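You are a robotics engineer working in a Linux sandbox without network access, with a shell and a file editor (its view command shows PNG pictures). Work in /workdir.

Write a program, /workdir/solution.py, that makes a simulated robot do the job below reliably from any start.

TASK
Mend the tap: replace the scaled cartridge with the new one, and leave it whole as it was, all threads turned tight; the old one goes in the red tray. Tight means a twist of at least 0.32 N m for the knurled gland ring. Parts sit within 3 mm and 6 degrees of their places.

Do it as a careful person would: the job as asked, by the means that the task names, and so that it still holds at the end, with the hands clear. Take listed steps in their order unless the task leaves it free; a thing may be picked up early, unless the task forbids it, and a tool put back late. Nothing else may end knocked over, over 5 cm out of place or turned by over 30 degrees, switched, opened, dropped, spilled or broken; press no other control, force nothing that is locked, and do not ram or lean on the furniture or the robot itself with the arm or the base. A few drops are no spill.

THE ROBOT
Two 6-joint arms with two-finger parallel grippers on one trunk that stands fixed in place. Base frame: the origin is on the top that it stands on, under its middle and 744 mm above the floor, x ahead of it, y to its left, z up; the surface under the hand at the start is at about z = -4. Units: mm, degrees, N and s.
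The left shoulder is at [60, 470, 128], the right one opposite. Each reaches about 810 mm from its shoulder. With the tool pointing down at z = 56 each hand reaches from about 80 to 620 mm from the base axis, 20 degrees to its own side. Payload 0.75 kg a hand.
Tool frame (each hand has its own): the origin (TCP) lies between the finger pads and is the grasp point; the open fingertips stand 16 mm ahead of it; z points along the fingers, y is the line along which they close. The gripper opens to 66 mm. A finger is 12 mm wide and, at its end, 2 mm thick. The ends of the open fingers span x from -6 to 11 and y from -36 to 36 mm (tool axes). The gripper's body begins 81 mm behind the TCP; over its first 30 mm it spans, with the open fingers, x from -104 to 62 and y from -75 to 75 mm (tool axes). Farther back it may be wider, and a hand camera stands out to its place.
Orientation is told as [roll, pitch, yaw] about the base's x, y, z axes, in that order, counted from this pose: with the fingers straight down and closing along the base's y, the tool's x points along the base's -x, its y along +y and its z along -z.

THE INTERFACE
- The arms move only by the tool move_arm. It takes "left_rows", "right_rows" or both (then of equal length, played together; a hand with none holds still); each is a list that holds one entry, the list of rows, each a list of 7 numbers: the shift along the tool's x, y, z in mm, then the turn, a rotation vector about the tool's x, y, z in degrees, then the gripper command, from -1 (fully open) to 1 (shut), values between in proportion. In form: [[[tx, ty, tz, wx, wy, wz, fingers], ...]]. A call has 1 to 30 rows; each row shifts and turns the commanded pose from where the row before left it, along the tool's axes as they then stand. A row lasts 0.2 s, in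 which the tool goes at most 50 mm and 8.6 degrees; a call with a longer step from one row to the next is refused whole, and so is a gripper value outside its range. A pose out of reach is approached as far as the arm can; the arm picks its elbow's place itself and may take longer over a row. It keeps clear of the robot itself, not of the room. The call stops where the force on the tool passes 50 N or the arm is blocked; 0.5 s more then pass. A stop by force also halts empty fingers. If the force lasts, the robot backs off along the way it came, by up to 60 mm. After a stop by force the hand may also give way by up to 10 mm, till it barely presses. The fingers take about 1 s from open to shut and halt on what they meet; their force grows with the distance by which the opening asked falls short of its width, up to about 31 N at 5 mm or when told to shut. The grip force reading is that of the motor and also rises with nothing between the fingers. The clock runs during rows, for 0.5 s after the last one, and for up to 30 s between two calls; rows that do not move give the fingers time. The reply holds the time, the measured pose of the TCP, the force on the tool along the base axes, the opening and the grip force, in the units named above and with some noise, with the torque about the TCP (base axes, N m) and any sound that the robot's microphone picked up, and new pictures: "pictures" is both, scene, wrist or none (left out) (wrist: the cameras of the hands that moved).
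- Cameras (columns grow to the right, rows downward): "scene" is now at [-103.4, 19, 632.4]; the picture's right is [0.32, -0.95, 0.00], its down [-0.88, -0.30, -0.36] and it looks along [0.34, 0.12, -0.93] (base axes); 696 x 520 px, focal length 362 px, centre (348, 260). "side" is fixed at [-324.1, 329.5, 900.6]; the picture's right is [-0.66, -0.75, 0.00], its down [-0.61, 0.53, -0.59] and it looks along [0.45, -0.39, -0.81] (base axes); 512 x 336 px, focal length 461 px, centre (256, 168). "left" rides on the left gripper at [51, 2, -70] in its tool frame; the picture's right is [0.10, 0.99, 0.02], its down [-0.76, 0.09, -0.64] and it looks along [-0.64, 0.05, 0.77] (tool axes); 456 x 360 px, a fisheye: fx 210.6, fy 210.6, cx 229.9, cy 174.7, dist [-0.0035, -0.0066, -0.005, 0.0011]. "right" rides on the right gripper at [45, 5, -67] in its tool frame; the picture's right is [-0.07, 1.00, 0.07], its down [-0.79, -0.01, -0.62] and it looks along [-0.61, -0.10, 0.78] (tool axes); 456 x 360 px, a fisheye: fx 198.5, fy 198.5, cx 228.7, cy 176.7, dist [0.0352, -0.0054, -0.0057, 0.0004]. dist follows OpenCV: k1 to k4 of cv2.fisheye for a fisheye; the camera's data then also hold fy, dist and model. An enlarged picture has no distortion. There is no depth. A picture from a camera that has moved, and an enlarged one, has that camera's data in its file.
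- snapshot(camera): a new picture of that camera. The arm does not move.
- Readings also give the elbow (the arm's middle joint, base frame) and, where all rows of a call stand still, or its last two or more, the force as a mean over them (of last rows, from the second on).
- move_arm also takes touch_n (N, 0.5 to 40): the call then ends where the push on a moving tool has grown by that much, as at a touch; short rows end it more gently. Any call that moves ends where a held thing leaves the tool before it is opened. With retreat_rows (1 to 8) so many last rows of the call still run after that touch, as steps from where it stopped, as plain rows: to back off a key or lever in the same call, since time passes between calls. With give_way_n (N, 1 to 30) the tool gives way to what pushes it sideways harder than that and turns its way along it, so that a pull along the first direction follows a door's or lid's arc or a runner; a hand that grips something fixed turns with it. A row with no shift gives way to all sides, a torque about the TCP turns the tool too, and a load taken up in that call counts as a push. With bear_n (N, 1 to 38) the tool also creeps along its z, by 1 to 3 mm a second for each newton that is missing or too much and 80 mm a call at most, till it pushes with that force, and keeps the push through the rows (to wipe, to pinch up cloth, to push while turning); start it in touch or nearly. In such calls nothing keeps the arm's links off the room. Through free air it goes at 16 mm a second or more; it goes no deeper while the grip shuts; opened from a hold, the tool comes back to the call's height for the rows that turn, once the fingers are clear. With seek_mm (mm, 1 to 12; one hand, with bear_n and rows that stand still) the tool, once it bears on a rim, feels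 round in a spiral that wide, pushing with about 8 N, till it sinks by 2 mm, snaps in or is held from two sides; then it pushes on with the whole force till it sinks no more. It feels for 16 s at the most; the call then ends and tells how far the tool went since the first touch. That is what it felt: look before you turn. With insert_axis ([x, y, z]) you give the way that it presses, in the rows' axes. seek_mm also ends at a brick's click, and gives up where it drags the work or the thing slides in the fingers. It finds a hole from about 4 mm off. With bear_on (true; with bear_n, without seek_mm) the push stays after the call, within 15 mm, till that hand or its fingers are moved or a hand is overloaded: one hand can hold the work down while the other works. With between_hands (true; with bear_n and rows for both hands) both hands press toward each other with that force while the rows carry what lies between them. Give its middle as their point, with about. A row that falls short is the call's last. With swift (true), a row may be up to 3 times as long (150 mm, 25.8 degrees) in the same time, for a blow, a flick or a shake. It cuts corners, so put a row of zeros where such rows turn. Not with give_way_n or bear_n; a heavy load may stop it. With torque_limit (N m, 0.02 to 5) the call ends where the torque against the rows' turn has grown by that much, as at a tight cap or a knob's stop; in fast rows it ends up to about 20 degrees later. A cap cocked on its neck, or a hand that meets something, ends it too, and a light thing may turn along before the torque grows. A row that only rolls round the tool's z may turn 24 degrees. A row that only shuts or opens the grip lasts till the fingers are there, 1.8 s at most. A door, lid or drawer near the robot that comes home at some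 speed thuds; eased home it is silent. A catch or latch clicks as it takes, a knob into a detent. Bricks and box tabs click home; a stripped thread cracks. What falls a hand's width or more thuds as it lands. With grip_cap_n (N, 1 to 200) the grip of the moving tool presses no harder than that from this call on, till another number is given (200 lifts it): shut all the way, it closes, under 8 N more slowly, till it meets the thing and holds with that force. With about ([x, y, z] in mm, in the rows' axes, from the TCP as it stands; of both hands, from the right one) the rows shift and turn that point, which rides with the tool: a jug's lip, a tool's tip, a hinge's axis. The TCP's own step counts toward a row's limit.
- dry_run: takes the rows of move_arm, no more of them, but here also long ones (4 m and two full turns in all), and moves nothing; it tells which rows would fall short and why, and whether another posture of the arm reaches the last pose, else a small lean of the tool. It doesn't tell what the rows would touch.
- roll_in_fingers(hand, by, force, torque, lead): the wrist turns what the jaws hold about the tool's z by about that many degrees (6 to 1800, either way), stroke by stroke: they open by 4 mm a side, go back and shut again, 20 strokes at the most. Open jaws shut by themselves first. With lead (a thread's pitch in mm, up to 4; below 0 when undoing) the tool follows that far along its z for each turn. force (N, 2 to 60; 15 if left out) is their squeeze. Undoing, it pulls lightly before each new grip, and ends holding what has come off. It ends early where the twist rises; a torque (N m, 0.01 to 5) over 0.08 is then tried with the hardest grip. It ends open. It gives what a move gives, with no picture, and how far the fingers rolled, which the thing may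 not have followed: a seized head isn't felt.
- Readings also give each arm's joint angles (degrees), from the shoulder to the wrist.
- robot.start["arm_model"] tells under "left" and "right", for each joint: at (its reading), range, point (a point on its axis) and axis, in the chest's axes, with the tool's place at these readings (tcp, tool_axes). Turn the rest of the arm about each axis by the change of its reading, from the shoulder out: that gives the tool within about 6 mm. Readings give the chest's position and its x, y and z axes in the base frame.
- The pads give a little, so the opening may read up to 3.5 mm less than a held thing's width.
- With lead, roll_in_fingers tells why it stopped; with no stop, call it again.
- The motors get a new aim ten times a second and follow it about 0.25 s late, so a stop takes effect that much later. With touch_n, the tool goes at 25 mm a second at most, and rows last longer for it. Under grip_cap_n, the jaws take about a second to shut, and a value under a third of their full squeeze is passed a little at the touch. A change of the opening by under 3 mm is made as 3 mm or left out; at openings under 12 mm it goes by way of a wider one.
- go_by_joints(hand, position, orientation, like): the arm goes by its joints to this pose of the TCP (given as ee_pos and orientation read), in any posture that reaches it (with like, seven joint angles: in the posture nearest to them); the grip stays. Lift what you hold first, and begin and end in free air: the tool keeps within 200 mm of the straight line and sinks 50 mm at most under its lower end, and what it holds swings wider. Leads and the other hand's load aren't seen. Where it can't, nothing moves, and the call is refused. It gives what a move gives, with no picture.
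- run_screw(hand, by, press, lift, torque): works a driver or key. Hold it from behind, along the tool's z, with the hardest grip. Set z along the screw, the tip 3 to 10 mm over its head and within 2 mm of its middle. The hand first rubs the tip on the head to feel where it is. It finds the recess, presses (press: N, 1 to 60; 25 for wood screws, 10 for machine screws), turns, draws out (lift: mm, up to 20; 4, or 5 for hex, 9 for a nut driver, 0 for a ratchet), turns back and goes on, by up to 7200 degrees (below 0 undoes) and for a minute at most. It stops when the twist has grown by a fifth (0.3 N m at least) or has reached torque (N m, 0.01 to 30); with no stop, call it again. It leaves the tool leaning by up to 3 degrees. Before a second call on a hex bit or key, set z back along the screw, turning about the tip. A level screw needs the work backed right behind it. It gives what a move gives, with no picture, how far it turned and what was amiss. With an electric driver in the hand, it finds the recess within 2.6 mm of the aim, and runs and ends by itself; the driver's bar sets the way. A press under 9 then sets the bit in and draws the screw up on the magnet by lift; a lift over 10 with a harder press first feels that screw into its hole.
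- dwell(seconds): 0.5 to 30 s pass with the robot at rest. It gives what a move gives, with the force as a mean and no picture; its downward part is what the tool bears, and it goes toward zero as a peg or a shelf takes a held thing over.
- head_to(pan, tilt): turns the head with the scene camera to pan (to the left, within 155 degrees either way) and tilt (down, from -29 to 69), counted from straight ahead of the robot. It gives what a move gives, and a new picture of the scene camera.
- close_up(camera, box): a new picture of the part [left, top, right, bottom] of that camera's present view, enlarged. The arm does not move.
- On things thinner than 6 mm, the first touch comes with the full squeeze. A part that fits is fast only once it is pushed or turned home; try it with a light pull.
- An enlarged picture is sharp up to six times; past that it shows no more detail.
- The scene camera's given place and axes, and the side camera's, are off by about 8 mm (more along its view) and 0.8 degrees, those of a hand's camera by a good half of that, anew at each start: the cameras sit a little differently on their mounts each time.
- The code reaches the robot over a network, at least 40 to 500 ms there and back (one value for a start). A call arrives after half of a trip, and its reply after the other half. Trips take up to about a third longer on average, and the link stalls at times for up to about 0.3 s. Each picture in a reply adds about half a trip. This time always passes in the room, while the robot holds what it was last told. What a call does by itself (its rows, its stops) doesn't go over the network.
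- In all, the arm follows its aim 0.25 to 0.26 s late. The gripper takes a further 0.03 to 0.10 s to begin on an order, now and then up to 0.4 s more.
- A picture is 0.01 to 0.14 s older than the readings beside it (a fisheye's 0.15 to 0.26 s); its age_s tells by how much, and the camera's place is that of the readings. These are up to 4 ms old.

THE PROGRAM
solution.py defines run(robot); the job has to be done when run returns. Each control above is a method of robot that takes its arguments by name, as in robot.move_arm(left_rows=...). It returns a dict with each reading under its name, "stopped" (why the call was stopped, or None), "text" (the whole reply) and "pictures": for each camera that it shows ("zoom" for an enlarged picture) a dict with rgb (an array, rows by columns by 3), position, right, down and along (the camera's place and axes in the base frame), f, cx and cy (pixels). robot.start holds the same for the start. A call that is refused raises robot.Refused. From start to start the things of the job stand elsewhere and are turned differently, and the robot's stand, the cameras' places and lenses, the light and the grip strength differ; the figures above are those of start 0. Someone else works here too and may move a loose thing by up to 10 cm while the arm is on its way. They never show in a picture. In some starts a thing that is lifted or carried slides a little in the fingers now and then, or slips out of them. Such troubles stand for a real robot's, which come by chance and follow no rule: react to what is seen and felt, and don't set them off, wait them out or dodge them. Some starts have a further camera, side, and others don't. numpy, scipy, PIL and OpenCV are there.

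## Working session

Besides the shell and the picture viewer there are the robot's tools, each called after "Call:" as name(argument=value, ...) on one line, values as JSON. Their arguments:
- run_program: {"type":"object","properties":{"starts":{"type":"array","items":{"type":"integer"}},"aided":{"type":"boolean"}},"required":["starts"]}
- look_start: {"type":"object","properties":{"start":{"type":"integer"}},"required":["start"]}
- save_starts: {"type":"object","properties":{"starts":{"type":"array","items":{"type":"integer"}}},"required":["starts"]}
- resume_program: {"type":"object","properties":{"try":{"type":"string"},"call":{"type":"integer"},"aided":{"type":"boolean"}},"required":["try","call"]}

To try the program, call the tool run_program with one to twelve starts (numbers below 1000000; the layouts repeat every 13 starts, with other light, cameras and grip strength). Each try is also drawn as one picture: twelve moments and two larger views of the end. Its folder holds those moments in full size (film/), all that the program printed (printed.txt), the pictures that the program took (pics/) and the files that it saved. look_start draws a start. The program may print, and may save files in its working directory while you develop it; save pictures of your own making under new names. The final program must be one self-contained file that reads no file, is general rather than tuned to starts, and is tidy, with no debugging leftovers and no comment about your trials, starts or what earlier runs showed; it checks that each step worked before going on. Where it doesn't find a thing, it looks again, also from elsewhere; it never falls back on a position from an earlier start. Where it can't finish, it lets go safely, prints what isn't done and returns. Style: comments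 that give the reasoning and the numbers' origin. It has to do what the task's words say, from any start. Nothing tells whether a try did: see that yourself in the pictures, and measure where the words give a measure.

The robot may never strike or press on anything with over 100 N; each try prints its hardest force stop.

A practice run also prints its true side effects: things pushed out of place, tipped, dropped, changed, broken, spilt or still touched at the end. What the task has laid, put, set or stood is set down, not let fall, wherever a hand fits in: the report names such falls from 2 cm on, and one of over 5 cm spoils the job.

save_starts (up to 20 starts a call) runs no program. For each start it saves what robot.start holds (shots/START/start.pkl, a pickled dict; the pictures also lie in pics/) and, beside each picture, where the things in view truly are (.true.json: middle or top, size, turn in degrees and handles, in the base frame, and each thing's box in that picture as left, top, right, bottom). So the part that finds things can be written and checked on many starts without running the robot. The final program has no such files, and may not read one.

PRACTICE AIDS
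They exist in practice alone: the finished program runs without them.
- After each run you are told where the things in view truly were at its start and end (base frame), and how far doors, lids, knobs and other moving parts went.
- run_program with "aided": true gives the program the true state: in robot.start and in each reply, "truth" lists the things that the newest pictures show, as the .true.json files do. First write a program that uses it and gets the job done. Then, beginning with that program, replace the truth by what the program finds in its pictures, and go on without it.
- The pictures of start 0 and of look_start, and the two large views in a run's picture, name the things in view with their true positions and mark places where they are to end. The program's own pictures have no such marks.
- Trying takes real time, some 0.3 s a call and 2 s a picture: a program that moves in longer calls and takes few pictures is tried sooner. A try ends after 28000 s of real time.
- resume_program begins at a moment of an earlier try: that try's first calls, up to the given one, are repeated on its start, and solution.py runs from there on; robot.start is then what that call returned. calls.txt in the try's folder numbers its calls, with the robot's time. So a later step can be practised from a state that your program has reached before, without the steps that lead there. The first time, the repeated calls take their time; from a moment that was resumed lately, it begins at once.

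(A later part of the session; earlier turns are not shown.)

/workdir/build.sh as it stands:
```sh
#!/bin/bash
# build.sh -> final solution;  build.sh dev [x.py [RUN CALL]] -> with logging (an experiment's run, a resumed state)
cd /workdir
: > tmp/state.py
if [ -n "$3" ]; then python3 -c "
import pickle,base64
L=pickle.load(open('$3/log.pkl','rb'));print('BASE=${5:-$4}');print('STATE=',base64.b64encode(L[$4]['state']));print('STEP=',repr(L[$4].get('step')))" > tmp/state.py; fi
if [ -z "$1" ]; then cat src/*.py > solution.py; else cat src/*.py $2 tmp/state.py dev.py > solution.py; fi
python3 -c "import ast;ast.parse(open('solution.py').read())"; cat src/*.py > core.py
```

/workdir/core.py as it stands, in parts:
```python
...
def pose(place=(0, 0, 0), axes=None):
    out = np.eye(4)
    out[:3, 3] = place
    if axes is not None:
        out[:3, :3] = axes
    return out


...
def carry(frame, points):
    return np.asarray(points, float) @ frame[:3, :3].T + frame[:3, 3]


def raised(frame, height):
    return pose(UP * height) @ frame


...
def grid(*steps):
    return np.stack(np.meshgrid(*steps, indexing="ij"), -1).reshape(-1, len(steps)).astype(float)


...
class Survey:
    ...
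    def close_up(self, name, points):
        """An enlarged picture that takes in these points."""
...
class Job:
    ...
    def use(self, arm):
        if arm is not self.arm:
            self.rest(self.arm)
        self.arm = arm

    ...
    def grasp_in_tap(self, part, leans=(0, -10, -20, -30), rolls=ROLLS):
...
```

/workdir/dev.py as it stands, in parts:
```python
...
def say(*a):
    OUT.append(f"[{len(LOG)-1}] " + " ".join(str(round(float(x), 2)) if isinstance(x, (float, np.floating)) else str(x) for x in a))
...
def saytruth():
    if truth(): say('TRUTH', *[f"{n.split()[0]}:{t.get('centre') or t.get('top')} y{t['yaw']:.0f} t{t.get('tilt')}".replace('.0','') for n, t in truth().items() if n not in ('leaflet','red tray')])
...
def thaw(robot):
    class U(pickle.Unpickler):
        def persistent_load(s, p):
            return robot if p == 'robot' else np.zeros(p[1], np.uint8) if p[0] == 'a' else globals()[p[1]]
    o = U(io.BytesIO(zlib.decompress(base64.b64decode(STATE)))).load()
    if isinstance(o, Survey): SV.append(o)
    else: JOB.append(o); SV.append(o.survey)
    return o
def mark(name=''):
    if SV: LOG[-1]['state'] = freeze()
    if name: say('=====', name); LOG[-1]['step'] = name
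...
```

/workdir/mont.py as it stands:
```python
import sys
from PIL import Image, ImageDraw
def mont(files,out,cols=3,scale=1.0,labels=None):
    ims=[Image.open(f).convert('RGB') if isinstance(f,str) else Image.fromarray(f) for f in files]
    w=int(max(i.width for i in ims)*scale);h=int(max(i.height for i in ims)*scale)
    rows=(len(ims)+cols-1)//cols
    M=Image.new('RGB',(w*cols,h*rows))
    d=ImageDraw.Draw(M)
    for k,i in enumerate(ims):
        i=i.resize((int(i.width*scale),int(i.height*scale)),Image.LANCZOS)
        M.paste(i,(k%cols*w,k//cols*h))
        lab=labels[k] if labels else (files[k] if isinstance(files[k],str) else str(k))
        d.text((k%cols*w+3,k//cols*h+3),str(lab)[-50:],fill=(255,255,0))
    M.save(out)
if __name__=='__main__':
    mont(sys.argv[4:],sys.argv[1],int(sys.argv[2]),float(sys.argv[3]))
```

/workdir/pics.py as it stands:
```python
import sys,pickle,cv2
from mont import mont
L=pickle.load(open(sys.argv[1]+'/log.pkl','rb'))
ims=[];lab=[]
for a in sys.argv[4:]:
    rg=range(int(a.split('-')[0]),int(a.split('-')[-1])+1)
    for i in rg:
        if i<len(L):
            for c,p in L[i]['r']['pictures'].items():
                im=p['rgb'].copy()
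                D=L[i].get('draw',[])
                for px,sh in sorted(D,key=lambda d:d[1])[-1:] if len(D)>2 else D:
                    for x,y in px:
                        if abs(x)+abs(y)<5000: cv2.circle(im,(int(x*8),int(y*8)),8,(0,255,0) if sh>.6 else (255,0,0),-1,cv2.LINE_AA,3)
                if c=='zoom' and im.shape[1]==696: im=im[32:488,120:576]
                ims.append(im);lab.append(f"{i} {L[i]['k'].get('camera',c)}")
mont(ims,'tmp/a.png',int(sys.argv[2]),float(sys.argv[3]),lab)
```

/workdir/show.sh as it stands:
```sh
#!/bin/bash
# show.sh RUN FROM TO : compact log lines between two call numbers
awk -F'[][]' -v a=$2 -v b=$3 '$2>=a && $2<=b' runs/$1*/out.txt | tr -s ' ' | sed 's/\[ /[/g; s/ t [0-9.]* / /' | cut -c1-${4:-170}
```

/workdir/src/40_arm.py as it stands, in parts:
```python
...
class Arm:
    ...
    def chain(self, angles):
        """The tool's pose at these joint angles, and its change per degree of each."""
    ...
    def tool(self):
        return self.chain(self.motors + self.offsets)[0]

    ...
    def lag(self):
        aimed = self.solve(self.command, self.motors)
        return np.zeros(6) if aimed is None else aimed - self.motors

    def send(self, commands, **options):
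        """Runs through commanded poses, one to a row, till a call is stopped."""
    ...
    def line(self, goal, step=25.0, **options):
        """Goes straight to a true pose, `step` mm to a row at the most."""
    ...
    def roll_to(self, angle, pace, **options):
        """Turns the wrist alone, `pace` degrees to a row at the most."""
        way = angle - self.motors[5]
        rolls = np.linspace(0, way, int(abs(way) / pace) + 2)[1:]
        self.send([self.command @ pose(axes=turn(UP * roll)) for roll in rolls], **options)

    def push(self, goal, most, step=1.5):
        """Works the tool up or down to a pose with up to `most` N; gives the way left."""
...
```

```bash
cd /workdir && ./show.sh 018 98 174 | grep -v '^ '
```

```text
[98] r [134.9 -107.7 115.8] [0.1 -0.1 -131.6] F [-2.8 -10.8 -19.5] Tz 0.05 w 46.5 33.1
[99] r [134.9 -107.7 115.8] [0.1 -0.1 -131.9] F [0.4 -0.9 -18. ] Tz 0.06 w 46.5 32.7
[100] r [134.9 -107.7 115.8] [0.1 -0.1 -131.9] F [0.1 1.2 -19.6] Tz -0.02 w 46.5 32.9
[101] r [134.9 -107.7 115.8] [0.1 -0.1 -131.9] F [-0.3 0.4 -22.6] Tz -0.01 w 46.5 32.7
[102] r [135. -106.3 123.1] [-0.3 0.6 -131.9] F [-0.8 -0.4 -9.7] Tz 0.0 w 61.4 0.0
[103] r [135.4 -106.4 124.9] [0.5 0.6 -70.5] F [-0.8 -1. -6.3] Tz 0.05 w 61.4 0.0
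[104] r [135. -108.9 114.6] [0.2 0.1 -71.7] F [1.2 2.1 7.3] Tz -0.02 w 61.4 0.0
[105] r [135.3 -107.9 115.1] [0.2 0.1 -71.7] F [-2.3 -15.6 -3.7] Tz 0.02 w 61.4 0.2
[106] r [134.9 -107.8 114.8] [0. -0.1 -71.7] F [-3. -9. 0.1] Tz 0.02 w 45.9 32.7
[107] r [134.9 -107.8 114.9] [0. -0.1 -52. ] F [-1.9 -10.2 1.7] Tz -0.05 w 45.9 33.0
[108] r [135.3 -107.7 115.5] [0.1 -0.1 -131.7] F [-1.7 -7.6 2.4] Tz -0.04 w 45.9 32.5
[109] r [135.1 -107.7 117.4] [0.2 -0.3 -131.7] F [-0.8 -5.3 -10.6] Tz -0.01 w 45.9 32.7
[110] r [135.1 -107.7 117.5] [0.2 -0.3 -131.7] F [1. 4.9 -8.6] Tz -0.01 w 45.9 32.6
[111] r [135. -107.9 120.6] [0.1 0.1 -131.6] F [-0.5 4.8 -8.2] Tz -0.04 w 45.9 33.1
[112] r [134.8 -108. 122.7] [0.1 -0.2 -131.6] F [-2.4 -12.5 -7.3] Tz -0.01 w 45.9 33.0
[113] r [134.9 -108. 124.6] [0.3 -0.4 -131.6] F [-0.4 -4.3 -9.6] Tz -0.05 w 45.9 33.2
[114] r [134.9 -108.3 124.9] [0.4 -0.5 -131.6] F [0.5 -1.2 -10.6] Tz 0.02 w 45.9 32.8
[115] r [134.9 -108.7 126.4] [0.3 -0.3 -131.6] F [-0.8 1.3 -9.9] Tz 0.01 w 45.9 32.1
[116] r [135.3 -106.9 130.8] [0.2 -0.2 -131.6] F [-1.2 -4.2 -9.9] Tz -0.01 w 45.9 33.2
[117] r [135.1 -108.4 130.9] [0.4 -0.5 -131.6] F [2.1 7.5 -7.2] Tz -0.04 w 45.9 32.8
[118] r [134.9 -108.3 132.6] [0.2 -0.3 -131.6] F [0.5 4.5 -5.6] Tz 0.04 w 45.9 32.9
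[119] r [135.1 -107.7 134.6] [0.2 -0.2 -131.6] F [0.9 2.9 -8.3] Tz 0.02 w 45.9 32.5
[120] r [134.9 -108.3 137.4] [0.2 -0.1 -131.6] F [-0.5 0.1 -11. ] Tz 0.01 w 45.9 32.8
[121] r [135.2 -107.7 181.8] [0.3 -0.4 -131.7] F [0.5 -0.3 -11.5] Tz -0.01 w 45.9 33.4
[122] SEE the gland ring share 0.88 moved [-0.06 0.13 -0.26] [0.08 -0.74] centre [135.4 -107.8 170.1] tilt 1.2 ([131.0, -104.0, 169.0], 1)
[124] r [79.1 -237.4 185.8] [-0.5 0.3 121. ] F [1.8 13. 3.5] Tz 0.03 w 45.9 33.6
[125] r [77.2 -235.9 37. ] [0. 0.8 120.8] F [1.4 1.2 6.1] Tz 0.02 w 45.9 32.6
[126] SEE the gland ring share 0.92 moved [0. -0.07 0.02] [-0.27 0.13] centre [77.3 -236.2 25.4] tilt 0.3 ([73.0, -233.0, 25.0], 1)
[127] r [77.7 -235.8 23.7] [0.3 0.6 120.9] F [-1.5 3.2 6.4] Tz 0.02 w 45.9 32.8
[128] r [77.8 -234.8 22.9] [0.2 0.4 120.6] F [0.5 4.1 6.3] Tz 0.04 w 45.9 32.9
[129] r [77.9 -235.6 21.7] [0.1 0.3 120.6] F [-0.3 2.4 7. ] Tz -0.01 w 45.9 32.8
[130] r [77.6 -236.7 19.4] [0.4 0.8 120.6] F [-0.1 -11.7 -0.2] Tz 0.05 w 45.9 32.9
[131] r [77.8 -234.3 18.8] [0.1 0.2 120.6] F [0.6 3. 5.9] Tz 0.03 w 45.9 32.6
[132] r [77.9 -235.3 17.6] [0.2 0.5 120.6] F [0.8 1.8 5.1] Tz -0.02 w 45.9 32.7
[133] r [77.9 -235.3 16.8] [0.3 0.5 120.6] F [-2.8 2.7 11.1] Tz -0.05 w 45.9 32.7
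[134] r [77.9 -235.4 16.4] [0.2 0.5 120.6] F [-1. 7.6 16.2] Tz 0.07 w 45.9 33.3
[135] r [77.9 -235.4 16.4] [0.2 0.5 120.6] F [-0.7 2.2 15.5] Tz -0.03 w 45.9 33.3
[136] r [77.9 -235.5 16.4] [0.2 0.5 120.6] F [0.1 -4.3 -1.9] Tz 0.02 w 61.1 0.0
[137] r [77.7 -236.4 184.1] [0. 0.2 120.7] F [-0.7 0.8 -11. ] Tz 0.04 w 61.1 0.0
[137] TRUTH blue:[190, -230, 9] y-138 t0 knurled:[74, -233, 4] y-137 t0 new:[145, -345, 28] y-105 t0
[137] ===== bin_old
[138] r [276.9 -391. 330.9] [-0.2 -0.2 19.9] F [-9.9 -3.4 -14.2] Tz 0.07 w 61.1 0.1
[140] l [274.2 392.3 328.6] [0.3 0.2 -19.8] F [10.1 -5.1 7.3] Tz 0.01 w 66.0 0.0
[142] l [135.1 -106. 182.3] [-0. -19.7 -82.7] F [-2.8 16.3 -3.6] Tz 0.05 w 66.0 0.1
[143] fit sight_tap share 1.0 moved [-0.4 -0.77 -0.02] [0.74 -0.53 -0.02]
[144] l [134.8 -105.6 120.9] [0.1 -19.8 -82.6] F [0.6 -4.5 7.8] Tz -0.01 w 66.0 0.0
[145] l [134.6 -105.1 119.2] [-0. -19.7 -82.5] F [-0.4 3. -1. ] Tz 0.01 w 66.0 0.1
[146] l [134.2 -105.9 119.5] [-0.1 -19.9 -82.5] F [-1.6 12.2 -6.5] Tz 0.03 w 66.0 0.0
[147] l [134.7 -105. 119.2] [0.1 -19.7 -82.5] F [-0.8 9.8 -5.7] Tz 0.0 w 66.0 0.1
[148] l [135. -107. 123.] [0.1 -20.2 -82.6] F [-2.2 18.8 -5.7] Tz 0.0 w 66.0 0.1
[149] l [134.3 -107.4 124.2] [0.2 -20.2 -83. ] F [-2.3 15.4 -0.4] Tz 0.01 w 18.2 33.2
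[150] l [134.4 -107. 124.3] [0.1 -20.1 -82.8] F [-3.2 16.1 -8.9] Tz -0.09 w 18.5 33.4
[151] l [134.5 -106.8 124.3] [0.1 -20. -82.7] F [-0.9 14.5 -7.3] Tz -0.03 w 18.2 32.9
[152] l [134.5 -106.6 125. ] [0.1 -19.9 -82.6] F [-2.3 25.4 -13.5] Tz 0.04 w 18.2 33.1
[153] l [134.5 -106.9 125.9] [0.2 -19.9 -82.6] F [-3.3 27.1 -19.8] Tz 0.01 w 18.5 33.0
[154] l [134.5 -107. 126.7] [0.2 -20. -82.6] F [-2.3 7.8 -14.3] Tz 0.03 w 18.5 32.6
[155] l [134.8 -108.7 129.4] [0.4 -20.4 -83.1] F [-3.9 24.9 -23.4] Tz 0.02 w 18.5 32.6
[156] l [134.8 -108.6 129.6] [0.3 -20.3 -82.9] F [-3.3 18.8 -21.9] Tz -0.05 w 18.5 32.9
[157] l [134.8 -108.4 130.2] [0.3 -20.3 -82.8] F [-0.6 -4.1 -11.3] Tz 0.03 w 18.5 33.1
[158] l [135. -109.7 133.9] [0.3 -20.6 -82.9] F [-3.1 12.8 -19.9] Tz 0.02 w 18.5 32.7
[159] l [135. -108.8 134.3] [0.3 -20.3 -82.9] F [-3.5 21. -21.5] Tz -0.02 w 18.5 32.9
[160] l [135. -108.5 134.5] [0.3 -20.2 -82.9] F [0.7 -1.7 -12.6] Tz 0.01 w 18.5 32.8
[161] l [135. -108.6 134.5] [0.3 -20.2 -82.9] F [-1.9 8.8 -16.9] Tz 0.06 w 18.5 32.8
[162] l [135. -109.7 135. ] [0.5 -20.6 -83. ] F [-2.7 15.6 -21.7] Tz 0.02 w 18.5 33.0
[163] l [135.3 -111.2 137.8] [0.4 -21. -83. ] F [-1.3 -0.5 -14.3] Tz 0.11 w 18.5 32.9
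[164] l [135.2 -111.8 139.3] [0.6 -21.1 -83. ] F [-2.2 8.4 -22.5] Tz 0.06 w 18.5 33.0
[165] l [136.2 -114.1 153.6] [0.8 -22.6 -83.2] F [-1.4 4.5 -17.3] Tz -0.01 w 6.9 33.1
[166] l [135.1 -108.3 154.8] [0. -20.1 -82.7] F [-2.2 22.2 -11.6] Tz -0.03 w 6.9 32.6
[167] l [135.1 -108. 154.8] [0. -20. -82.6] F [0.9 -6. -2.1] Tz 0.0 w 6.9 32.7
[168] l [135.1 -108. 154.7] [0. -20.1 -82.6] F [-0.7 1.7 -6. ] Tz -0.02 w 6.9 32.5
[169] l [135.2 -108. 154.7] [0. -20.1 -82.6] F [-0.2 0.1 -7.1] Tz 0.03 w 6.9 32.9
[170] l [135.1 -108.1 154.8] [0.2 -20.1 -82.7] F [0. 6.4 -12.1] Tz -0.01 w 6.9 33.5
[171] l [135.2 -108.6 154.9] [0.2 -20.3 -82.7] F [-2.3 7.4 -14.1] Tz 0.0 w 6.9 32.7
[172] l [135.6 -110.1 155.1] [0.3 -20.7 -82.8] F [-2.1 14.4 -22.2] Tz -0.05 w 6.9 32.9
[173] l [135.7 -111.2 157.1] [0.3 -21. -82.8] F [-3.7 20.1 -26.6] Tz 0.04 w 6.9 33.1
[174] l [135.3 -113.1 176.5] [0.1 -21.6 -82.8] F [1.8 -12. 7.3] Tz -0.03 w 0.0 24.1 stopped in row 3 (left hand): the held thing left the tool; the commanded pose is now 
[174] Traceback (most recent call last):
[174] survey [134.71 -108.01 -1.49] 102.99 [-2.26 1.7 0.38 0.24 0.44 -0.24] [1.31 -2.62 7.28 -0.29 -0.06 -0.01] [0.52 -0.02 -0.18 -1.87 -1.17 0.64] [5.75 1.75 -4.05 -0.09
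[174] cpu 1.41
```

```bash
cd /workdir && cat > x4.py <<'E'


def run(robot):
    j=thaw(robot);sv=j.survey
    j.use(j.arms['left']);a=j.arm
    j.old.hold-=1.5
    goal=j.grasp_in_tap(j.old);mark('gripped')
    def hand(): sv.close_up(a.side,carry(a.tool,grid([-22,25],[-25,25],[-15,40])));saytruth()
    hand()
    for k in range(6):
        a.send([raised(a.command,3*i) for i in range(1,5)]);hand()
E
./build.sh dev x4.py runs/018_start7 137
```

```text
(no output)
```

Call:
resume_program(try="018_start7", call=137, aided=true)

```text
start 7: the program ran to its end; ended at 270 s after 20 calls; force stops 0; side effects: the hand isn't clear of cw cartridge old; picture: runs/019_start7/film.png
truly, at the start (base frame, mm): new cartridge middle [145.0, -345.0, 28.0], turned -105.0 degrees; knurled gland ring middle [130.0, -104.0, 96.0], turned -88.0 degrees; blue tap knob middle [130.0, -104.0, 129.0], turned -88.0 degrees; red tray top [188.0, 110.0, -1.0], turned -100.0 degrees; leaflet middle [363.0, -194.0, 123.0], turned -70.0 degrees
truly, at the end (base frame, mm): new cartridge middle [145.0, -345.0, 28.0], turned -105.0 degrees; knurled gland ring middle [74.0, -233.0, 4.0], turned -137.0 degrees; blue tap knob middle [190.0, -230.0, 9.0], turned -138.0 degrees; scaled cartridge middle [131.0, -104.0, 101.0], turned -90.0 degrees; red tray top [188.0, 110.0, -1.0], turned -100.0 degrees; leaflet middle [363.0, -194.0, 123.0], turned -70.0 degrees; red tray middle [188.0, 110.0, 10.0], turned -100.0 degrees
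 line 1107, in run
    a.send([raised(a.command,3*i) for i in range(1,5)]);hand()
    ~~~~~~^^^^^^^^^^^^^^^^^^^^^^^^^^^^^^^^^^^^^^^^^^^^^
  File "solution.py", line 1170, in send
    o = _send(s, *a, **k)
  File "solution.py", line 526, in send
    raise Trouble(self.stopped)
<run_path>.Trouble: stopped in row 4 (left hand): the held thing left the tool; the commanded pose is now the measured one
```

```bash
cd /workdir && ./show.sh 019 142 174 | grep -v '^ '|sed 's/TRUTH.*scaled/scaled/; s/ \(knurled\|blue\|new\):.*//'; rm tmp/a.png; python3 pics.py runs/019_start7 4 .7 144-175
```

```text
[142] fit sight_tap share 1.0 moved [-0.13 -1. -0.07] [0.79 -0.46 0.03]
[143] l [133.8 -105.9 118.3] [-0.1 -19.9 -82.5] F [-0.2 -6.4 7. ] Tz 0.01 w 66.0 0.1
[144] l [134.6 -104.5 118. ] [0.1 -19.5 -82.6] F [-1.2 12.1 -3.7] Tz 0.02 w 66.0 0.2
[145] l [134. -105. 119.1] [-0. -19.6 -82.6] F [-2.6 18.8 -2.9] Tz 0.03 w 66.0 0.1
[146] l [134.6 -106.4 121.6] [0.1 -20.1 -82.7] F [-2.9 18.8 -2.8] Tz 0.05 w 66.0 0.1
[147] l [135. -108.3 122. ] [-0.1 -20.7 -82.6] F [-0.4 -4.9 4.1] Tz 0.03 w 18.5 33.0
[147] ===== gripped
[148] scaled:[130, -104, 99] y-88 t0
[149] l [135. -108.4 122. ] [-0.1 -19.6 -82.7] F [-2.8 23.3 -15. ] Tz 0.03 w 18.5 33.4
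[150] scaled:[130, -104, 99] y-88 t0
[151] l [134.6 -106.7 123.6] [-0.2 -18.4 -82.6] F [-4.1 26.2 -22.1] Tz 0.04 w 18.5 32.4
[152] scaled:[130, -103, 100] y-89 t3
[153] l [134.6 -105.6 131.7] [-0.1 -17.4 -82.6] F [-4.4 32.1 -23.1] Tz 0.01 w 18.5 32.8
[154] scaled:[130, -103, 101] y-89 t4
[155] l [135.2 -107.4 145.4] [0. -17.7 -82.8] F [-4.1 33.4 -24. ] Tz 0.04 w 6.9 32.9
[156] scaled:[130, -104, 101] y-89 t3
[157] l [135.6 -111.5 168. ] [0.1 -19.1 -83. ] F [-1.9 17.5 -7.6] Tz 0.03 w 0.0 24.4 stopped in row 4 (left hand): the held thing left the tool; the commanded pose is now
[157] Traceback (most recent call last):
[157] survey [134.92 -108.1 -1.53] 103.02 [-2.44 1.42 0.33 0.24 0.46 -0.19] [1.31 -2.63 7.28 -0.29 -0.06 -0.01] [0.55 0.01 -0.23 -1.9 -1.14 0.73] [5.75 1.75 -4.05 -0.09 0
[157] cpu 0.71
```

View /workdir/tmp/a.png

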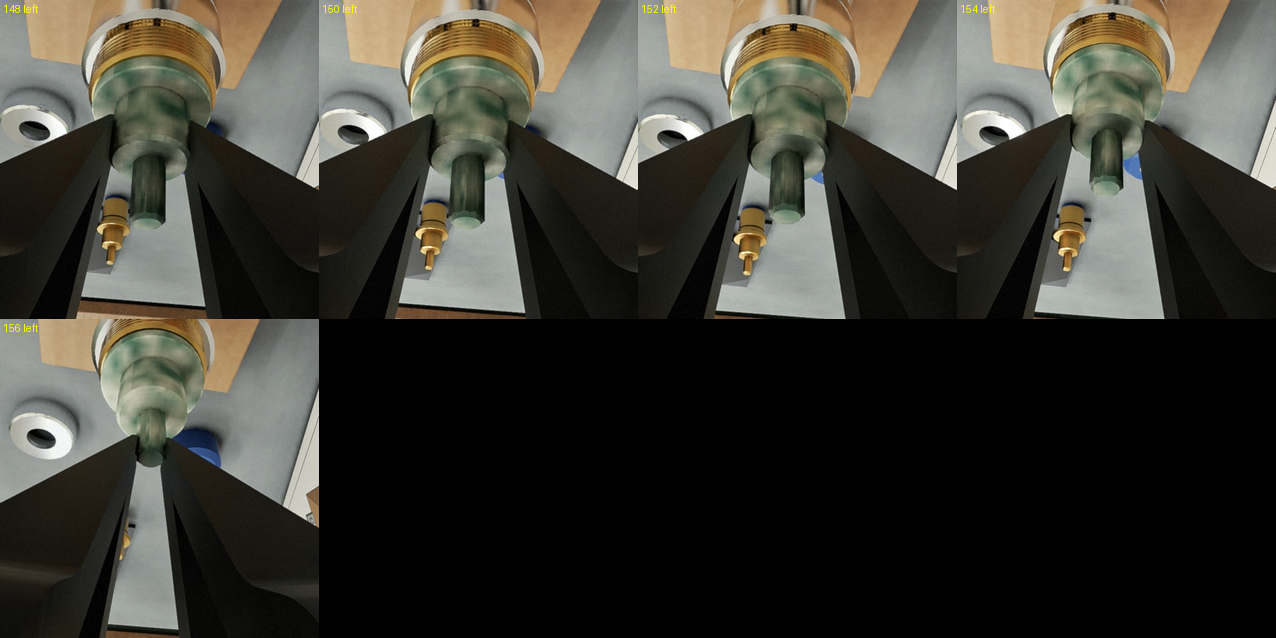

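```bash
cd /workdir && cat > x4.py <<'E'


def run(robot):
    j=thaw(robot);sv=j.survey
    a=j.arm
    j.old.hold-=1.5
    goal=j.grasp_in_tap(j.old);mark('gripped')
    def hand(): sv.close_up(a.side,carry(a.tool,grid([-22,25],[-25,25],[-15,40])));saytruth();say('   tau',a.chain(a.motors)[1].T@np.r_[a.force*np.degrees(1e-3),a.torque],'lag',a.lag())
    hand()
    for k in range(1,10):
        a.push(raised(goal,4*k),20,2.5);hand()
E
./build.sh dev x4.py runs/018_start7 137
```

```text
(no output)
```

Call:
resume_program(try="018_start7", call=137, aided=true)

```text
start 7: the program ran to its end; ended at 342 s after 81 calls; force stops 0; side effects: cw cartridge old is still touched; picture: runs/020_start7/film.png
truly, at the start (base frame, mm): new cartridge middle [145.0, -345.0, 28.0], turned -105.0 degrees; knurled gland ring middle [130.0, -104.0, 96.0], turned -88.0 degrees; blue tap knob middle [130.0, -104.0, 129.0], turned -88.0 degrees; red tray top [188.0, 110.0, -1.0], turned -100.0 degrees; leaflet middle [363.0, -194.0, 123.0], turned -70.0 degrees
truly, at the end (base frame, mm): new cartridge middle [145.0, -345.0, 28.0], turned -105.0 degrees; knurled gland ring middle [74.0, -233.0, 4.0], turned -137.0 degrees; blue tap knob middle [190.0, -230.0, 9.0], turned -138.0 degrees; scaled cartridge middle [131.0, -104.0, 103.0], turned -89.0 degrees; red tray top [188.0, 110.0, -1.0], turned -100.0 degrees; leaflet middle [363.0, -194.0, 123.0], turned -70.0 degrees; red tray middle [188.0, 110.0, 10.0], turned -100.0 degrees
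```

```bash
cd /workdir && ./show.sh 020 141 200 | grep -v '^ '|sed 's/TRUTH.*scaled/scaled/; s/ \(knurled\|blue\|new\):.*//'
```

```text
[141] fit sight_tap share 1.0 moved [-0.01 0.19 0.09] [-0.04 0.15 -0.06]
[142] r [135.7 -106.3 119.1] [0. -0. 78.4] F [-0.2 2.7 7. ] Tz -0.04 w 66.0 0.0
[143] r [135.6 -105.3 121. ] [0.1 0.1 78.1] F [-3.1 -13.4 -5.5] Tz 0.07 w 66.0 0.1
[144] r [135.3 -105.2 121. ] [0. 0.1 77.9] F [-2.2 -11.9 -1.1] Tz -0.05 w 18.5 32.9
[144] ===== gripped
[145] scaled:[130, -104, 99] y-88 t0
[145] tau [-0.12 0.11 3.53 0.01 2.02 0.05] lag [0.28 -0.34 -0.81 -0.17 -0.02 0.24]
[146] r [135.3 -105.2 121. ] [0. 0.1 78. ] F [-2.2 -4.8 -9.1] Tz -0.15 w 18.5 32.7
[147] r [135.1 -106.1 121.9] [0. 0.4 78. ] F [-2.5 -11. -17.4] Tz 0.0 w 18.5 33.2
[148] r [135. -106.1 121.9] [-0.1 0.4 78. ] F [-0.7 -5.6 -10.8] Tz 0.0 w 18.5 32.8
[149] r [135. -106.1 121.9] [-0.1 0.4 78. ] F [-3. -7.8 -13.4] Tz -0.07 w 18.5 33.3
[150] r [135.1 -106. 122. ] [0. 0.4 78. ] F [-1.8 -11.1 -19. ] Tz 0.0 w 18.5 33.7
[151] r [135.5 -105.5 123.5] [-0.1 0.3 78. ] F [-2.1 -11.4 -25.5] Tz 0.01 w 18.5 33.1
[152] r [135.5 -105.5 123.5] [-0.1 0.3 78. ] F [2.4 6.2 -11.4] Tz 0.02 w 18.5 33.2
[153] r [135.5 -105.5 123.5] [-0.1 0.3 78. ] F [1.4 1.1 -17.2] Tz 0.03 w 18.5 33.1
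[154] scaled:[131, -104, 101] y-88 t0
[154] tau [-0.4 6.32 4.31 -0.16 -0.44 -0.03] lag [0.2 -3.27 -1.08 -0.07 -0.48 -0.08]
[155] r [135.5 -105.5 123.5] [-0.1 0.3 78. ] F [1.6 4.8 -7.8] Tz 0.03 w 18.5 33.1
[156] r [135.5 -105.5 123.5] [-0.1 0.3 78. ] F [0.3 4.6 -10.7] Tz 0.03 w 18.5 32.7
[157] r [135.5 -105.5 123.5] [-0.1 0.3 78. ] F [-1.3 -5.6 -21.3] Tz 0.03 w 18.5 33.1
[158] r [135.2 -105.4 124.1] [-0.1 0.4 78. ] F [-1.8 -10.2 -24.1] Tz 0.03 w 18.5 32.8
[159] r [135.2 -105.4 124.1] [-0.1 0.4 78. ] F [-0.6 -4.6 -21.2] Tz 0.0 w 18.5 32.3
[160] r [135.2 -105.4 124.1] [-0.1 0.4 78. ] F [-1.7 -1.3 -22.1] Tz 0.0 w 18.5 33.0
[161] r [135.2 -105.3 124.4] [0. 0.4 78. ] F [-1.4 -6. -27.1] Tz 0.0 w 18.5 33.1
[162] scaled:[130, -104, 102] y-89 t0
[162] tau [0.07 9.81 9.06 0.08 0.77 -0. ] lag [0.17 -3.45 -1.71 -0.17 -0.01 -0.04]
[163] r [135.3 -105.3 124.4] [-0.1 0.4 78. ] F [2.1 8.9 -5.9] Tz 0.04 w 18.5 32.5
[164] r [135.3 -105.3 124.4] [-0.1 0.4 78. ] F [2.2 7.3 -7.9] Tz 0.0 w 18.5 32.5
[165] r [135.2 -105.3 124.4] [-0.1 0.4 78. ] F [-0.7 -4.6 -17.5] Tz 0.03 w 18.5 33.2
[166] r [135.2 -105.3 124.4] [-0.1 0.4 78. ] F [0.2 0.8 -16.3] Tz 0.02 w 18.5 33.0
[167] r [135.2 -105.3 124.4] [-0.1 0.4 78. ] F [-0.3 -3.7 -18.9] Tz 0.0 w 18.5 32.8
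[168] r [135.2 -105.3 124.4] [-0.1 0.4 78. ] F [0.1 -3. -21.3] Tz 0.04 w 18.5 33.0
[169] r [135.3 -105.2 124.9] [-0.1 0.4 78. ] F [0. -0.6 -22. ] Tz -0.03 w 18.5 33.0
[170] scaled:[131, -104, 102] y-89 t0
[170] tau [-0.07 8.12 6.22 0.03 -0.09 0.03] lag [0.12 -3.46 -1.59 -0.07 -0.06 -0.11]
[171] r [135.4 -105.2 124.9] [-0.1 0.4 78. ] F [2.1 13. -3.1] Tz -0.03 w 18.5 33.3
[172] r [135.4 -105.2 124.9] [-0.1 0.4 78. ] F [2.1 3.7 -9. ] Tz 0.02 w 18.5 33.5
[173] r [135.4 -105.2 124.9] [-0.1 0.4 78. ] F [-0.8 1.4 -12.7] Tz 0.05 w 18.5 33.2
[174] r [135.3 -105.2 124.9] [-0.1 0.4 78. ] F [-1.6 -4.7 -18.9] Tz -0.01 w 18.5 32.9
[175] r [135.3 -105.2 124.9] [-0.1 0.4 78. ] F [0.9 0.6 -18.4] Tz 0.03 w 18.5 32.3
[176] r [135.3 -105.2 124.9] [-0.2 0.4 78.1] F [0.1 2.8 -19. ] Tz 0.02 w 18.5 33.0
[177] r [135.3 -105.2 124.9] [-0.2 0.4 78.1] F [0.6 5.1 -20.3] Tz 0.0 w 18.5 33.5
[178] scaled:[131, -104, 103] y-89 t0
[178] tau [0.15 7.74 4.34 0.07 -0.94 -0. ] lag [0.04 -3.49 -1.58 0.1 0.02 -0.09]
[179] r [135.4 -105.2 124.9] [-0.2 0.4 78.1] F [3.1 13.2 -0.6] Tz 0.0 w 18.5 32.6
[180] r [135.3 -105.2 124.9] [-0.2 0.4 78.1] F [-0.1 2.1 -11.3] Tz -0.02 w 18.5 32.8
[181] r [135.3 -105.2 124.9] [-0.2 0.4 78.1] F [-0.2 1. -12.5] Tz 0.01 w 18.5 33.2
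[182] r [135.3 -105.2 124.9] [-0.2 0.4 78.1] F [-0.4 1.7 -14.7] Tz 0.0 w 18.5 32.9
[183] r [135.3 -105.2 124.9] [-0.2 0.4 78.1] F [0. 0.5 -17.9] Tz -0.02 w 18.5 33.2
[184] r [135.3 -105.2 124.9] [-0.2 0.4 78.1] F [0.8 1.5 -19.2] Tz -0.03 w 18.5 33.0
[185] r [135.3 -105.2 124.9] [-0.2 0.4 78.1] F [0.2 4.8 -20.7] Tz 0.04 w 18.5 32.8
[186] scaled:[131, -104, 103] y-89 t0
[186] tau [0.32 7.9 4.57 0.09 -0.86 -0.04] lag [0.04 -3.49 -1.58 0.1 0.02 -0.09]
[187] r [135.4 -105.2 125. ] [-0.2 0.4 78.1] F [1.7 12.3 -2.7] Tz -0.03 w 18.5 33.6
[188] r [135.3 -105.2 125. ] [-0.2 0.4 78.1] F [1.1 3.7 -9.2] Tz -0.01 w 18.5 32.7
[189] r [135.3 -105.2 125. ] [-0.2 0.4 78.1] F [-0.1 1.8 -12.8] Tz 0.04 w 18.5 33.5
[190] r [135.4 -105.2 125. ] [-0.1 0.4 78.1] F [0. 5.7 -14. ] Tz 0.0 w 18.5 33.5
[191] r [135.4 -105.2 125. ] [-0.1 0.4 78.1] F [1.7 8.8 -13. ] Tz -0.05 w 18.5 33.1
[192] r [135.3 -105.2 125. ] [-0.1 0.4 78.1] F [1.2 1.9 -19.3] Tz 0.0 w 18.5 33.2
[193] r [135.3 -105.2 125. ] [-0.1 0.4 78.1] F [0.1 2.5 -22.4] Tz 0.0 w 18.5 33.0
[194] scaled:[131, -104, 103] y-89 t0
[194] tau [0.15 8.26 5.44 0.09 -0.7 0. ] lag [0.13 -3.49 -1.58 -0.07 0.02 -0.01]
[195] r [135.4 -105.2 125. ] [-0.1 0.4 78.1] F [3.7 17.7 -0.2] Tz -0.03 w 18.5 32.8
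[196] r [135.4 -105.2 125. ] [-0.1 0.4 78.1] F [0.2 5.9 -9.5] Tz -0.02 w 18.5 32.7
[197] r [135.4 -105.2 125. ] [-0.1 0.4 78.1] F [2. 7.7 -9.7] Tz 0.04 w 18.5 32.9
[198] r [135.4 -105.2 125. ] [-0.1 0.4 78.1] F [1.2 8.7 -10.8] Tz -0.02 w 18.5 33.2
[199] r [135.4 -105.2 125. ] [-0.1 0.4 78.1] F [2.6 8.5 -13.2] Tz 0.0 w 18.5 33.1
[200] r [135.3 -105.2 125. ] [-0.1 0.4 78.1] F [2.3 6. -15.8] Tz -0.01 w 18.5 33.0
```

```bash
cd /workdir && cat > x4.py <<'E'


def run(robot):
    j=thaw(robot);sv=j.survey
    a=j.arm
    def hand(): sv.close_up(a.side,carry(a.tool,grid([-22,25],[-25,25],[-15,40])));saytruth()
    G=a.tool
    for k in range(1,14):
        a.line(raised(G,a.tool[2,3]-G[2,3]+3),1,load=min(8*k,22));hand()
E
./build.sh dev x4.py runs/020_start7 144
```

```text
(no output)
```

Call:
resume_program(try="020_start7", call=144, aided=true)

```text
start 7: the program ran to its end; ended at 278 s after 26 calls; force stops 0; side effects: cw cartridge old is still touched; picture: runs/021_start7/film.png
truly, at the start (base frame, mm): new cartridge middle [145.0, -345.0, 28.0], turned -105.0 degrees; knurled gland ring middle [130.0, -104.0, 96.0], turned -88.0 degrees; blue tap knob middle [130.0, -104.0, 129.0], turned -88.0 degrees; red tray top [188.0, 110.0, -1.0], turned -100.0 degrees; leaflet middle [363.0, -194.0, 123.0], turned -70.0 degrees
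truly, at the end (base frame, mm): new cartridge middle [145.0, -345.0, 28.0], turned -105.0 degrees; knurled gland ring middle [74.0, -233.0, 4.0], turned -137.0 degrees; blue tap knob middle [190.0, -230.0, 9.0], turned -138.0 degrees; scaled cartridge middle [131.0, -104.0, 106.0], turned -88.0 degrees; red tray top [188.0, 110.0, -1.0], turned -100.0 degrees; leaflet middle [363.0, -194.0, 123.0], turned -70.0 degrees; red tray middle [188.0, 110.0, 10.0], turned -100.0 degrees
```

```bash
cd /workdir && ./show.sh 021 141 200 | grep -v '^ '|sed 's/TRUTH.*scaled/scaled/; s/ \(knurled\|blue\|new\):.*//' | paste - -
```

```text
[145] r [135.1 -105.5 122.7] [0. 0.3 77.9] F [-1.4 -7.8 -16.3] Tz 0.04 w 18.5 32.8	[146] scaled:[130, -105, 101] y-88 t0
[147] r [135.5 -105. 125.3] [-0.1 0.4 77.9] F [0.3 -1.3 -22.8] Tz 0.0 w 18.5 33.2	[148] scaled:[131, -104, 103] y-88 t0
[149] r [135.6 -104. 127.7] [-0.1 0.4 77.9] F [-0.1 -3.6 -28.4] Tz 0.01 w 18.5 33.0	[150] scaled:[131, -104, 106] y-88 t1
[151] r [135.6 -104. 127.8] [-0.1 0.4 77.9] F [2.6 10.5 -22.5] Tz -0.01 w 18.5 32.9	[152] scaled:[131, -104, 106] y-88 t1
[153] r [135.6 -104. 127.8] [-0.1 0.4 77.9] F [1.7 4.9 -25.6] Tz 0.03 w 18.5 33.0	[154] scaled:[131, -104, 106] y-88 t1
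[155] r [135.6 -103.9 128.1] [-0.1 0.4 77.9] F [0.8 5.5 -24.3] Tz 0.01 w 18.5 32.9	[156] scaled:[131, -104, 106] y-88 t1
[157] r [135.6 -103.9 128.2] [-0.1 0.4 77.9] F [1.8 4.5 -24. ] Tz 0.0 w 18.5 33.3	[158] scaled:[131, -104, 106] y-88 t1
[159] r [135.6 -104. 128.2] [-0.1 0.4 77.9] F [1.2 8.3 -23.6] Tz 0.0 w 18.5 32.7	[160] scaled:[131, -104, 106] y-88 t1
[161] r [135.5 -104.2 128.3] [-0.1 0.5 77.9] F [2.7 6.4 -23.9] Tz 0.02 w 18.5 33.1	[162] scaled:[131, -104, 106] y-88 t1
[163] r [135.5 -104.1 128.4] [-0.1 0.5 77.9] F [0.3 -0.3 -25.7] Tz 0.03 w 18.5 32.1	[164] scaled:[131, -104, 106] y-88 t1
[165] r [135.6 -104.1 128.6] [-0.1 0.5 77.9] F [2. 8.3 -20.6] Tz -0.03 w 18.5 32.9	[166] scaled:[131, -104, 106] y-88 t1
[167] r [135.6 -104. 128.7] [-0.1 0.4 77.9] F [3. 6.4 -23.5] Tz 0.02 w 18.5 33.1	[168] scaled:[131, -104, 106] y-88 t1
[169] r [135.6 -104. 128.7] [-0.1 0.4 77.9] F [0.8 5.8 -24.9] Tz 0.02 w 18.5 33.2	[170] scaled:[131, -104, 106] y-88 t1
[170] survey [134.93 -107.86 -1.55] 102.92 [-2.81 1.34 1.06 0.24 0.49 -0.13] [1.32 -2.63 7.28 -0.29 -0.07 -0.01] [0.57 -0.07 -0.04 -1.91 -1.29 0.81] [5.76 1.77 -4.04 -0.0	[170] cpu 0.29
```

```bash
cd /workdir && sed -i 's/min(8\*k,22)/min(8*k,20+2*k)/; s/range(1,14)/range(1,10)/' x4.py && ./build.sh dev x4.py runs/020_start7 144
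```

```text
(no output)
```

Call:
resume_program(try="020_start7", call=144, aided=true)

```text
start 7: the program ran to its end; ended at 271 s after 18 calls; force stops 0; side effects: cw cartridge old is still touched; picture: runs/022_start7/film.png
truly, at the start (base frame, mm): new cartridge middle [145.0, -345.0, 28.0], turned -105.0 degrees; knurled gland ring middle [130.0, -104.0, 96.0], turned -88.0 degrees; blue tap knob middle [130.0, -104.0, 129.0], turned -88.0 degrees; red tray top [188.0, 110.0, -1.0], turned -100.0 degrees; leaflet middle [363.0, -194.0, 123.0], turned -70.0 degrees
truly, at the end (base frame, mm): new cartridge middle [145.0, -345.0, 28.0], turned -105.0 degrees; knurled gland ring middle [74.0, -233.0, 4.0], turned -137.0 degrees; blue tap knob middle [190.0, -230.0, 9.0], turned -138.0 degrees; scaled cartridge middle [132.0, -99.0, 204.0], turned -90.0 degrees; red tray top [188.0, 110.0, -1.0], turned -100.0 degrees; leaflet middle [363.0, -194.0, 123.0], turned -70.0 degrees; red tray middle [188.0, 110.0, 10.0], turned -100.0 degrees
```

```bash
cd /workdir && ./show.sh 022 141 200 | grep -v '^ '|sed 's/TRUTH.*scaled/scaled/; s/ \(knurled\|blue\|new\):.*//' | paste - -
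cat > x4.py <<'E'


def run(robot):
    j=thaw(robot);sv=j.survey
    a=j.arm
    def hand(): sv.close_up(a.side,carry(a.tool,grid([-22,25],[-25,25],[-15,40])));saytruth()
    G=a.tool
    for k in range(1,9):
        a.line(raised(G,a.tool[2,3]-G[2,3]+3),1,load=10 if k<5 else 16)
        a.roll_to(25,12);a.roll_to(0,12);hand()
E
./build.sh dev x4.py runs/020_start7 144
```

```text
[145] r [135.1 -105.5 122.7] [0. 0.3 77.9] F [-1.4 -7.8 -16.3] Tz 0.04 w 18.5 32.8	[146] scaled:[130, -105, 101] y-88 t0
[147] r [135.5 -105. 125.3] [-0.1 0.4 77.9] F [0.3 -1.3 -22.8] Tz 0.0 w 18.5 33.2	[148] scaled:[131, -104, 103] y-88 t0
[149] r [135.7 -103.3 129.2] [-0.1 0.3 77.9] F [0.2 -2.1 -28.5] Tz 0.0 w 18.5 33.0	[150] scaled:[131, -103, 107] y-89 t2
[151] r [135.8 -103.1 130.9] [-0.1 0.4 77.9] F [1.1 10.1 -25. ] Tz 0.01 w 18.5 33.4	[152] scaled:[131, -103, 108] y-89 t3
[153] r [135.7 -103. 133.3] [-0.1 0.1 77.9] F [1.4 5.2 -28.4] Tz 0.04 w 18.5 33.1	[154] scaled:[131, -103, 111] y-89 t3
[155] r [135.9 -101.6 139. ] [-0.1 -0.2 77.9] F [2.1 8.8 -25.2] Tz -0.01 w 18.5 33.1	[156] scaled:[131, -102, 115] y-89 t5
[157] r [136.9 -98.9 166.7] [-0.2 -4. 78. ] F [1.5 7.9 -5.2] Tz 0.03 w 18.5 33.2	[158] scaled:[132, -99, 142] y-89 t6
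[159] r [137.3 -97.4 196.8] [0.1 -4.4 77.7] F [-3. -8.3 -9. ] Tz -0.02 w 18.5 32.8	[160] scaled:[132, -97, 172] y-90 t6
[161] r [137.1 -99.5 228.4] [-0.2 -4.6 77.8] F [-0.3 -8. -9.8] Tz 0.01 w 18.5 32.7	[162] scaled:[132, -99, 204] y-90 t6
[162] survey [134.93 -107.86 -1.55] 102.92 [-2.81 1.34 1.06 0.24 0.49 -0.13] [1.32 -2.63 7.28 -0.29 -0.07 -0.01] [0.57 -0.07 -0.04 -1.91 -1.29 0.81] [5.76 1.77 -4.04 -0.0	[162] cpu 0.21
```

Call:
resume_program(try="020_start7", call=144, aided=true)

```text
start 7: the program ran to its end; ended at 289 s after 32 calls; force stops 0; side effects: cw cartridge old is still touched; picture: runs/023_start7/film.png
truly, at the start (base frame, mm): new cartridge middle [145.0, -345.0, 28.0], turned -105.0 degrees; knurled gland ring middle [130.0, -104.0, 96.0], turned -88.0 degrees; blue tap knob middle [130.0, -104.0, 129.0], turned -88.0 degrees; red tray top [188.0, 110.0, -1.0], turned -100.0 degrees; leaflet middle [363.0, -194.0, 123.0], turned -70.0 degrees
truly, at the end (base frame, mm): new cartridge middle [145.0, -345.0, 28.0], turned -105.0 degrees; knurled gland ring middle [74.0, -233.0, 4.0], turned -137.0 degrees; blue tap knob middle [190.0, -230.0, 9.0], turned -138.0 degrees; scaled cartridge middle [131.0, -101.0, 151.0], turned -89.0 degrees; red tray top [188.0, 110.0, -1.0], turned -100.0 degrees; leaflet middle [363.0, -194.0, 123.0], turned -70.0 degrees; red tray middle [188.0, 110.0, 10.0], turned -100.0 degrees
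```

```bash
cd /workdir && ./show.sh 023 141 200 | grep -v '^ '|sed 's/TRUTH.*scaled/scaled/; s/ \(knurled\|blue\|new\):.*//' | paste - -
```

```text
[145] r [135.2 -105.3 123.3] [-0.2 0.3 77.9] F [-1.2 -11. -24.5] Tz 0.05 w 18.5 32.8	[146] r [136.1 -104.6 124.8] [-0.3 -0.1 54.9] F [1.1 -2. -13.2] Tz 0.2 w 18.5 33.4
[147] r [135.7 -103.4 126.1] [-0.1 -0.1 76. ] F [-0.3 -1.6 -14.1] Tz -0.21 w 18.5 33.1	[148] scaled:[131, -103, 104] y-95 t2
[149] r [135.5 -103.7 126.2] [0. -0. 77.2] F [-0.9 1.5 -20.6] Tz -0.16 w 18.5 32.5	[150] r [135.9 -104.4 128.1] [-0.2 0.2 55.6] F [1.7 4. -12.5] Tz 0.29 w 18.5 33.0
[151] r [135.9 -103.5 129.1] [-0.1 0.1 75.3] F [0.2 -1. -15.2] Tz -0.25 w 18.5 32.3	[152] scaled:[131, -103, 106] y-95 t2
[153] r [135.7 -103.8 129.3] [-0.1 0.2 76.8] F [1.6 8.5 -14.3] Tz -0.19 w 18.5 32.7	[154] r [136.1 -104.4 130.8] [-0.2 0.1 55.8] F [2. 7.1 -13.3] Tz 0.24 w 18.5 32.7
[155] r [134.8 -105.3 131.4] [0.1 0.4 75.9] F [0.7 2.8 -12.1] Tz -0.22 w 18.5 32.7	[156] scaled:[130, -105, 108] y-95 t0
[157] r [134.8 -105.1 133. ] [0. 0.5 77.3] F [-2.5 -11.5 -25. ] Tz -0.13 w 18.5 33.2	[158] r [136.6 -103.1 136.1] [-0.2 -0.1 55.9] F [0.4 -0.2 -12.9] Tz 0.23 w 18.5 33.2
[159] r [136.4 -102.4 137.2] [-0.1 -0.1 75.1] F [0.5 2.5 -11.4] Tz -0.29 w 18.5 32.9	[160] scaled:[131, -103, 112] y-96 t4
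[161] r [136.1 -103.7 137.9] [-0.1 0.3 77.1] F [1.1 8.7 -18. ] Tz -0.15 w 18.5 33.2	[162] r [135.9 -104.6 140.1] [-0.1 0.1 55.6] F [2.2 8.2 -14.7] Tz 0.26 w 18.5 33.3
[163] r [135.7 -104.7 141.6] [0.1 0.1 75.7] F [-0.2 2.1 -14.4] Tz -0.3 w 18.5 32.9	[164] scaled:[130, -105, 115] y-96 t1
[165] r [136. -103.7 145.2] [0. 0.1 77.4] F [-1.2 -7.5 -26. ] Tz -0.1 w 18.5 32.9	[166] r [137.1 -102.1 149.2] [-0.1 -0.7 54.7] F [0.8 -1.8 -17.5] Tz 0.16 w 18.5 33.0
[167] r [136.7 -99.7 156.3] [-0.1 -1.6 77.2] F [0.5 -0.7 -10.2] Tz -0.05 w 18.5 33.1	[168] scaled:[132, -101, 126] y-89 t5
[169] r [136.3 -100.8 167.8] [-0.1 -1.3 77.9] F [-0.2 -0.3 -10.7] Tz -0.01 w 18.5 32.7	[170] r [135.9 -100.4 168.8] [0.7 -1.3 54.1] F [-0.8 -1.3 -10. ] Tz 0.06 w 18.5 33.0
[171] r [136.8 -100.6 169.4] [-0.1 -1.4 77.4] F [0.6 2.2 -6.8] Tz -0.02 w 18.5 32.8	[172] scaled:[132, -102, 139] y-90 t6
[173] r [136.8 -100.6 178.5] [-0.1 -1.2 77.8] F [0. -0.9 -11. ] Tz 0.0 w 18.5 33.5	[174] r [136. -100. 181.] [0.6 -1.1 54.1] F [-1.2 -3.2 -9.7] Tz 0.04 w 18.5 33.0
[175] r [136.3 -100. 181.3] [0. -1.2 77.9] F [-1. -2.4 -9.9] Tz 0.0 w 18.5 32.5	[176] scaled:[131, -101, 151] y-89 t6
[176] survey [134.93 -107.86 -1.55] 102.92 [-2.81 1.34 1.06 0.24 0.49 -0.13] [1.32 -2.63 7.28 -0.29 -0.07 -0.01] [0.57 -0.07 -0.04 -1.91 -1.29 0.81] [5.76 1.77 -4.04 -0.0	[176] cpu 0.24
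```

```bash
cd /workdir && cat > x4.py <<'E'


def run(robot):
    j=thaw(robot);sv=j.survey
    a=j.arm
    def hand(): sv.close_up(a.side,carry(a.tool,grid([-22,25],[-25,25],[-15,40])));saytruth()
    G=a.tool;x=j.old.frame[:3,0]
    for k in range(1,11):
        a.line(raised(G,a.tool[2,3]-G[2,3]+3),1,load=8)
        a.send([pose(x*s)@a.command for s in [10,10,-10,-10]*3+[0]]);hand()
        if a.tool[2,3]-G[2,3]>30:break
E
./build.sh dev x4.py runs/019_start7 147
```

```text
(no output)
```

Call:
resume_program(try="019_start7", call=147, aided=true)

```text
start 7: the program ran to its end; ended at 262 s after 2 calls; force stops 1, the hardest at 50 N; side effects: cw cartridge old is still touched; picture: runs/024_start7/film.png
truly, at the start (base frame, mm): new cartridge middle [145.0, -345.0, 28.0], turned -105.0 degrees; knurled gland ring middle [130.0, -104.0, 96.0], turned -88.0 degrees; blue tap knob middle [130.0, -104.0, 129.0], turned -88.0 degrees; red tray top [188.0, 110.0, -1.0], turned -100.0 degrees; leaflet middle [363.0, -194.0, 123.0], turned -70.0 degrees
truly, at the end (base frame, mm): new cartridge middle [145.0, -345.0, 28.0], turned -105.0 degrees; knurled gland ring middle [74.0, -233.0, 4.0], turned -137.0 degrees; blue tap knob middle [190.0, -230.0, 9.0], turned -138.0 degrees; scaled cartridge middle [131.0, -105.0, 100.0], turned -88.0 degrees; red tray top [188.0, 110.0, -1.0], turned -100.0 degrees; leaflet middle [363.0, -194.0, 123.0], turned -70.0 degrees; red tray middle [188.0, 110.0, 10.0], turned -100.0 degrees
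*3+[0]]);hand()
    ~~~~~~^^^^^^^^^^^^^^^^^^^^^^^^^^^^^^^^^^^^^^^^^^^^^^^^^^^^^^
  File "solution.py", line 1170, in send
    o = _send(s, *a, **k)
  File "solution.py", line 526, in send
    raise Trouble(self.stopped)
<run_path>.Trouble: stopped in row 3 (left hand): the force on the tool passed its limit at 50 N (the readings are from after the stop); the commanded pose is now the measured one
```

```bash
cd /workdir && ./show.sh 024 141 200 | grep -v '^ '|sed 's/TRUTH.*scaled/scaled/; s/ \(knurled\|blue\|new\):.*//; s/Tz.*//' | paste - - -
```

```text
[148] l [134.8 -108.5 122.2] [-0.1 -20.5 -82.6] F [-4.1 29.6 -18.5] 	[149] l [135.4 -112.7 125.2] [-0.1 -20. -82.7] F [1. -4.6 2.5] 	[149] Traceback (most recent call last):
[149] survey [134.92 -108.1 -1.53] 103.02 [-2.44 1.42 0.33 0.24 0.46 -0.19] [1.31 -2.63 7.28 -0.29 -0.06 -0.01] [0.55 0.01 -0.23 -1.9 -1.14 0.73] [5.75 1.75 -4.05 -0.09 0	[149] cpu 0.02	
```

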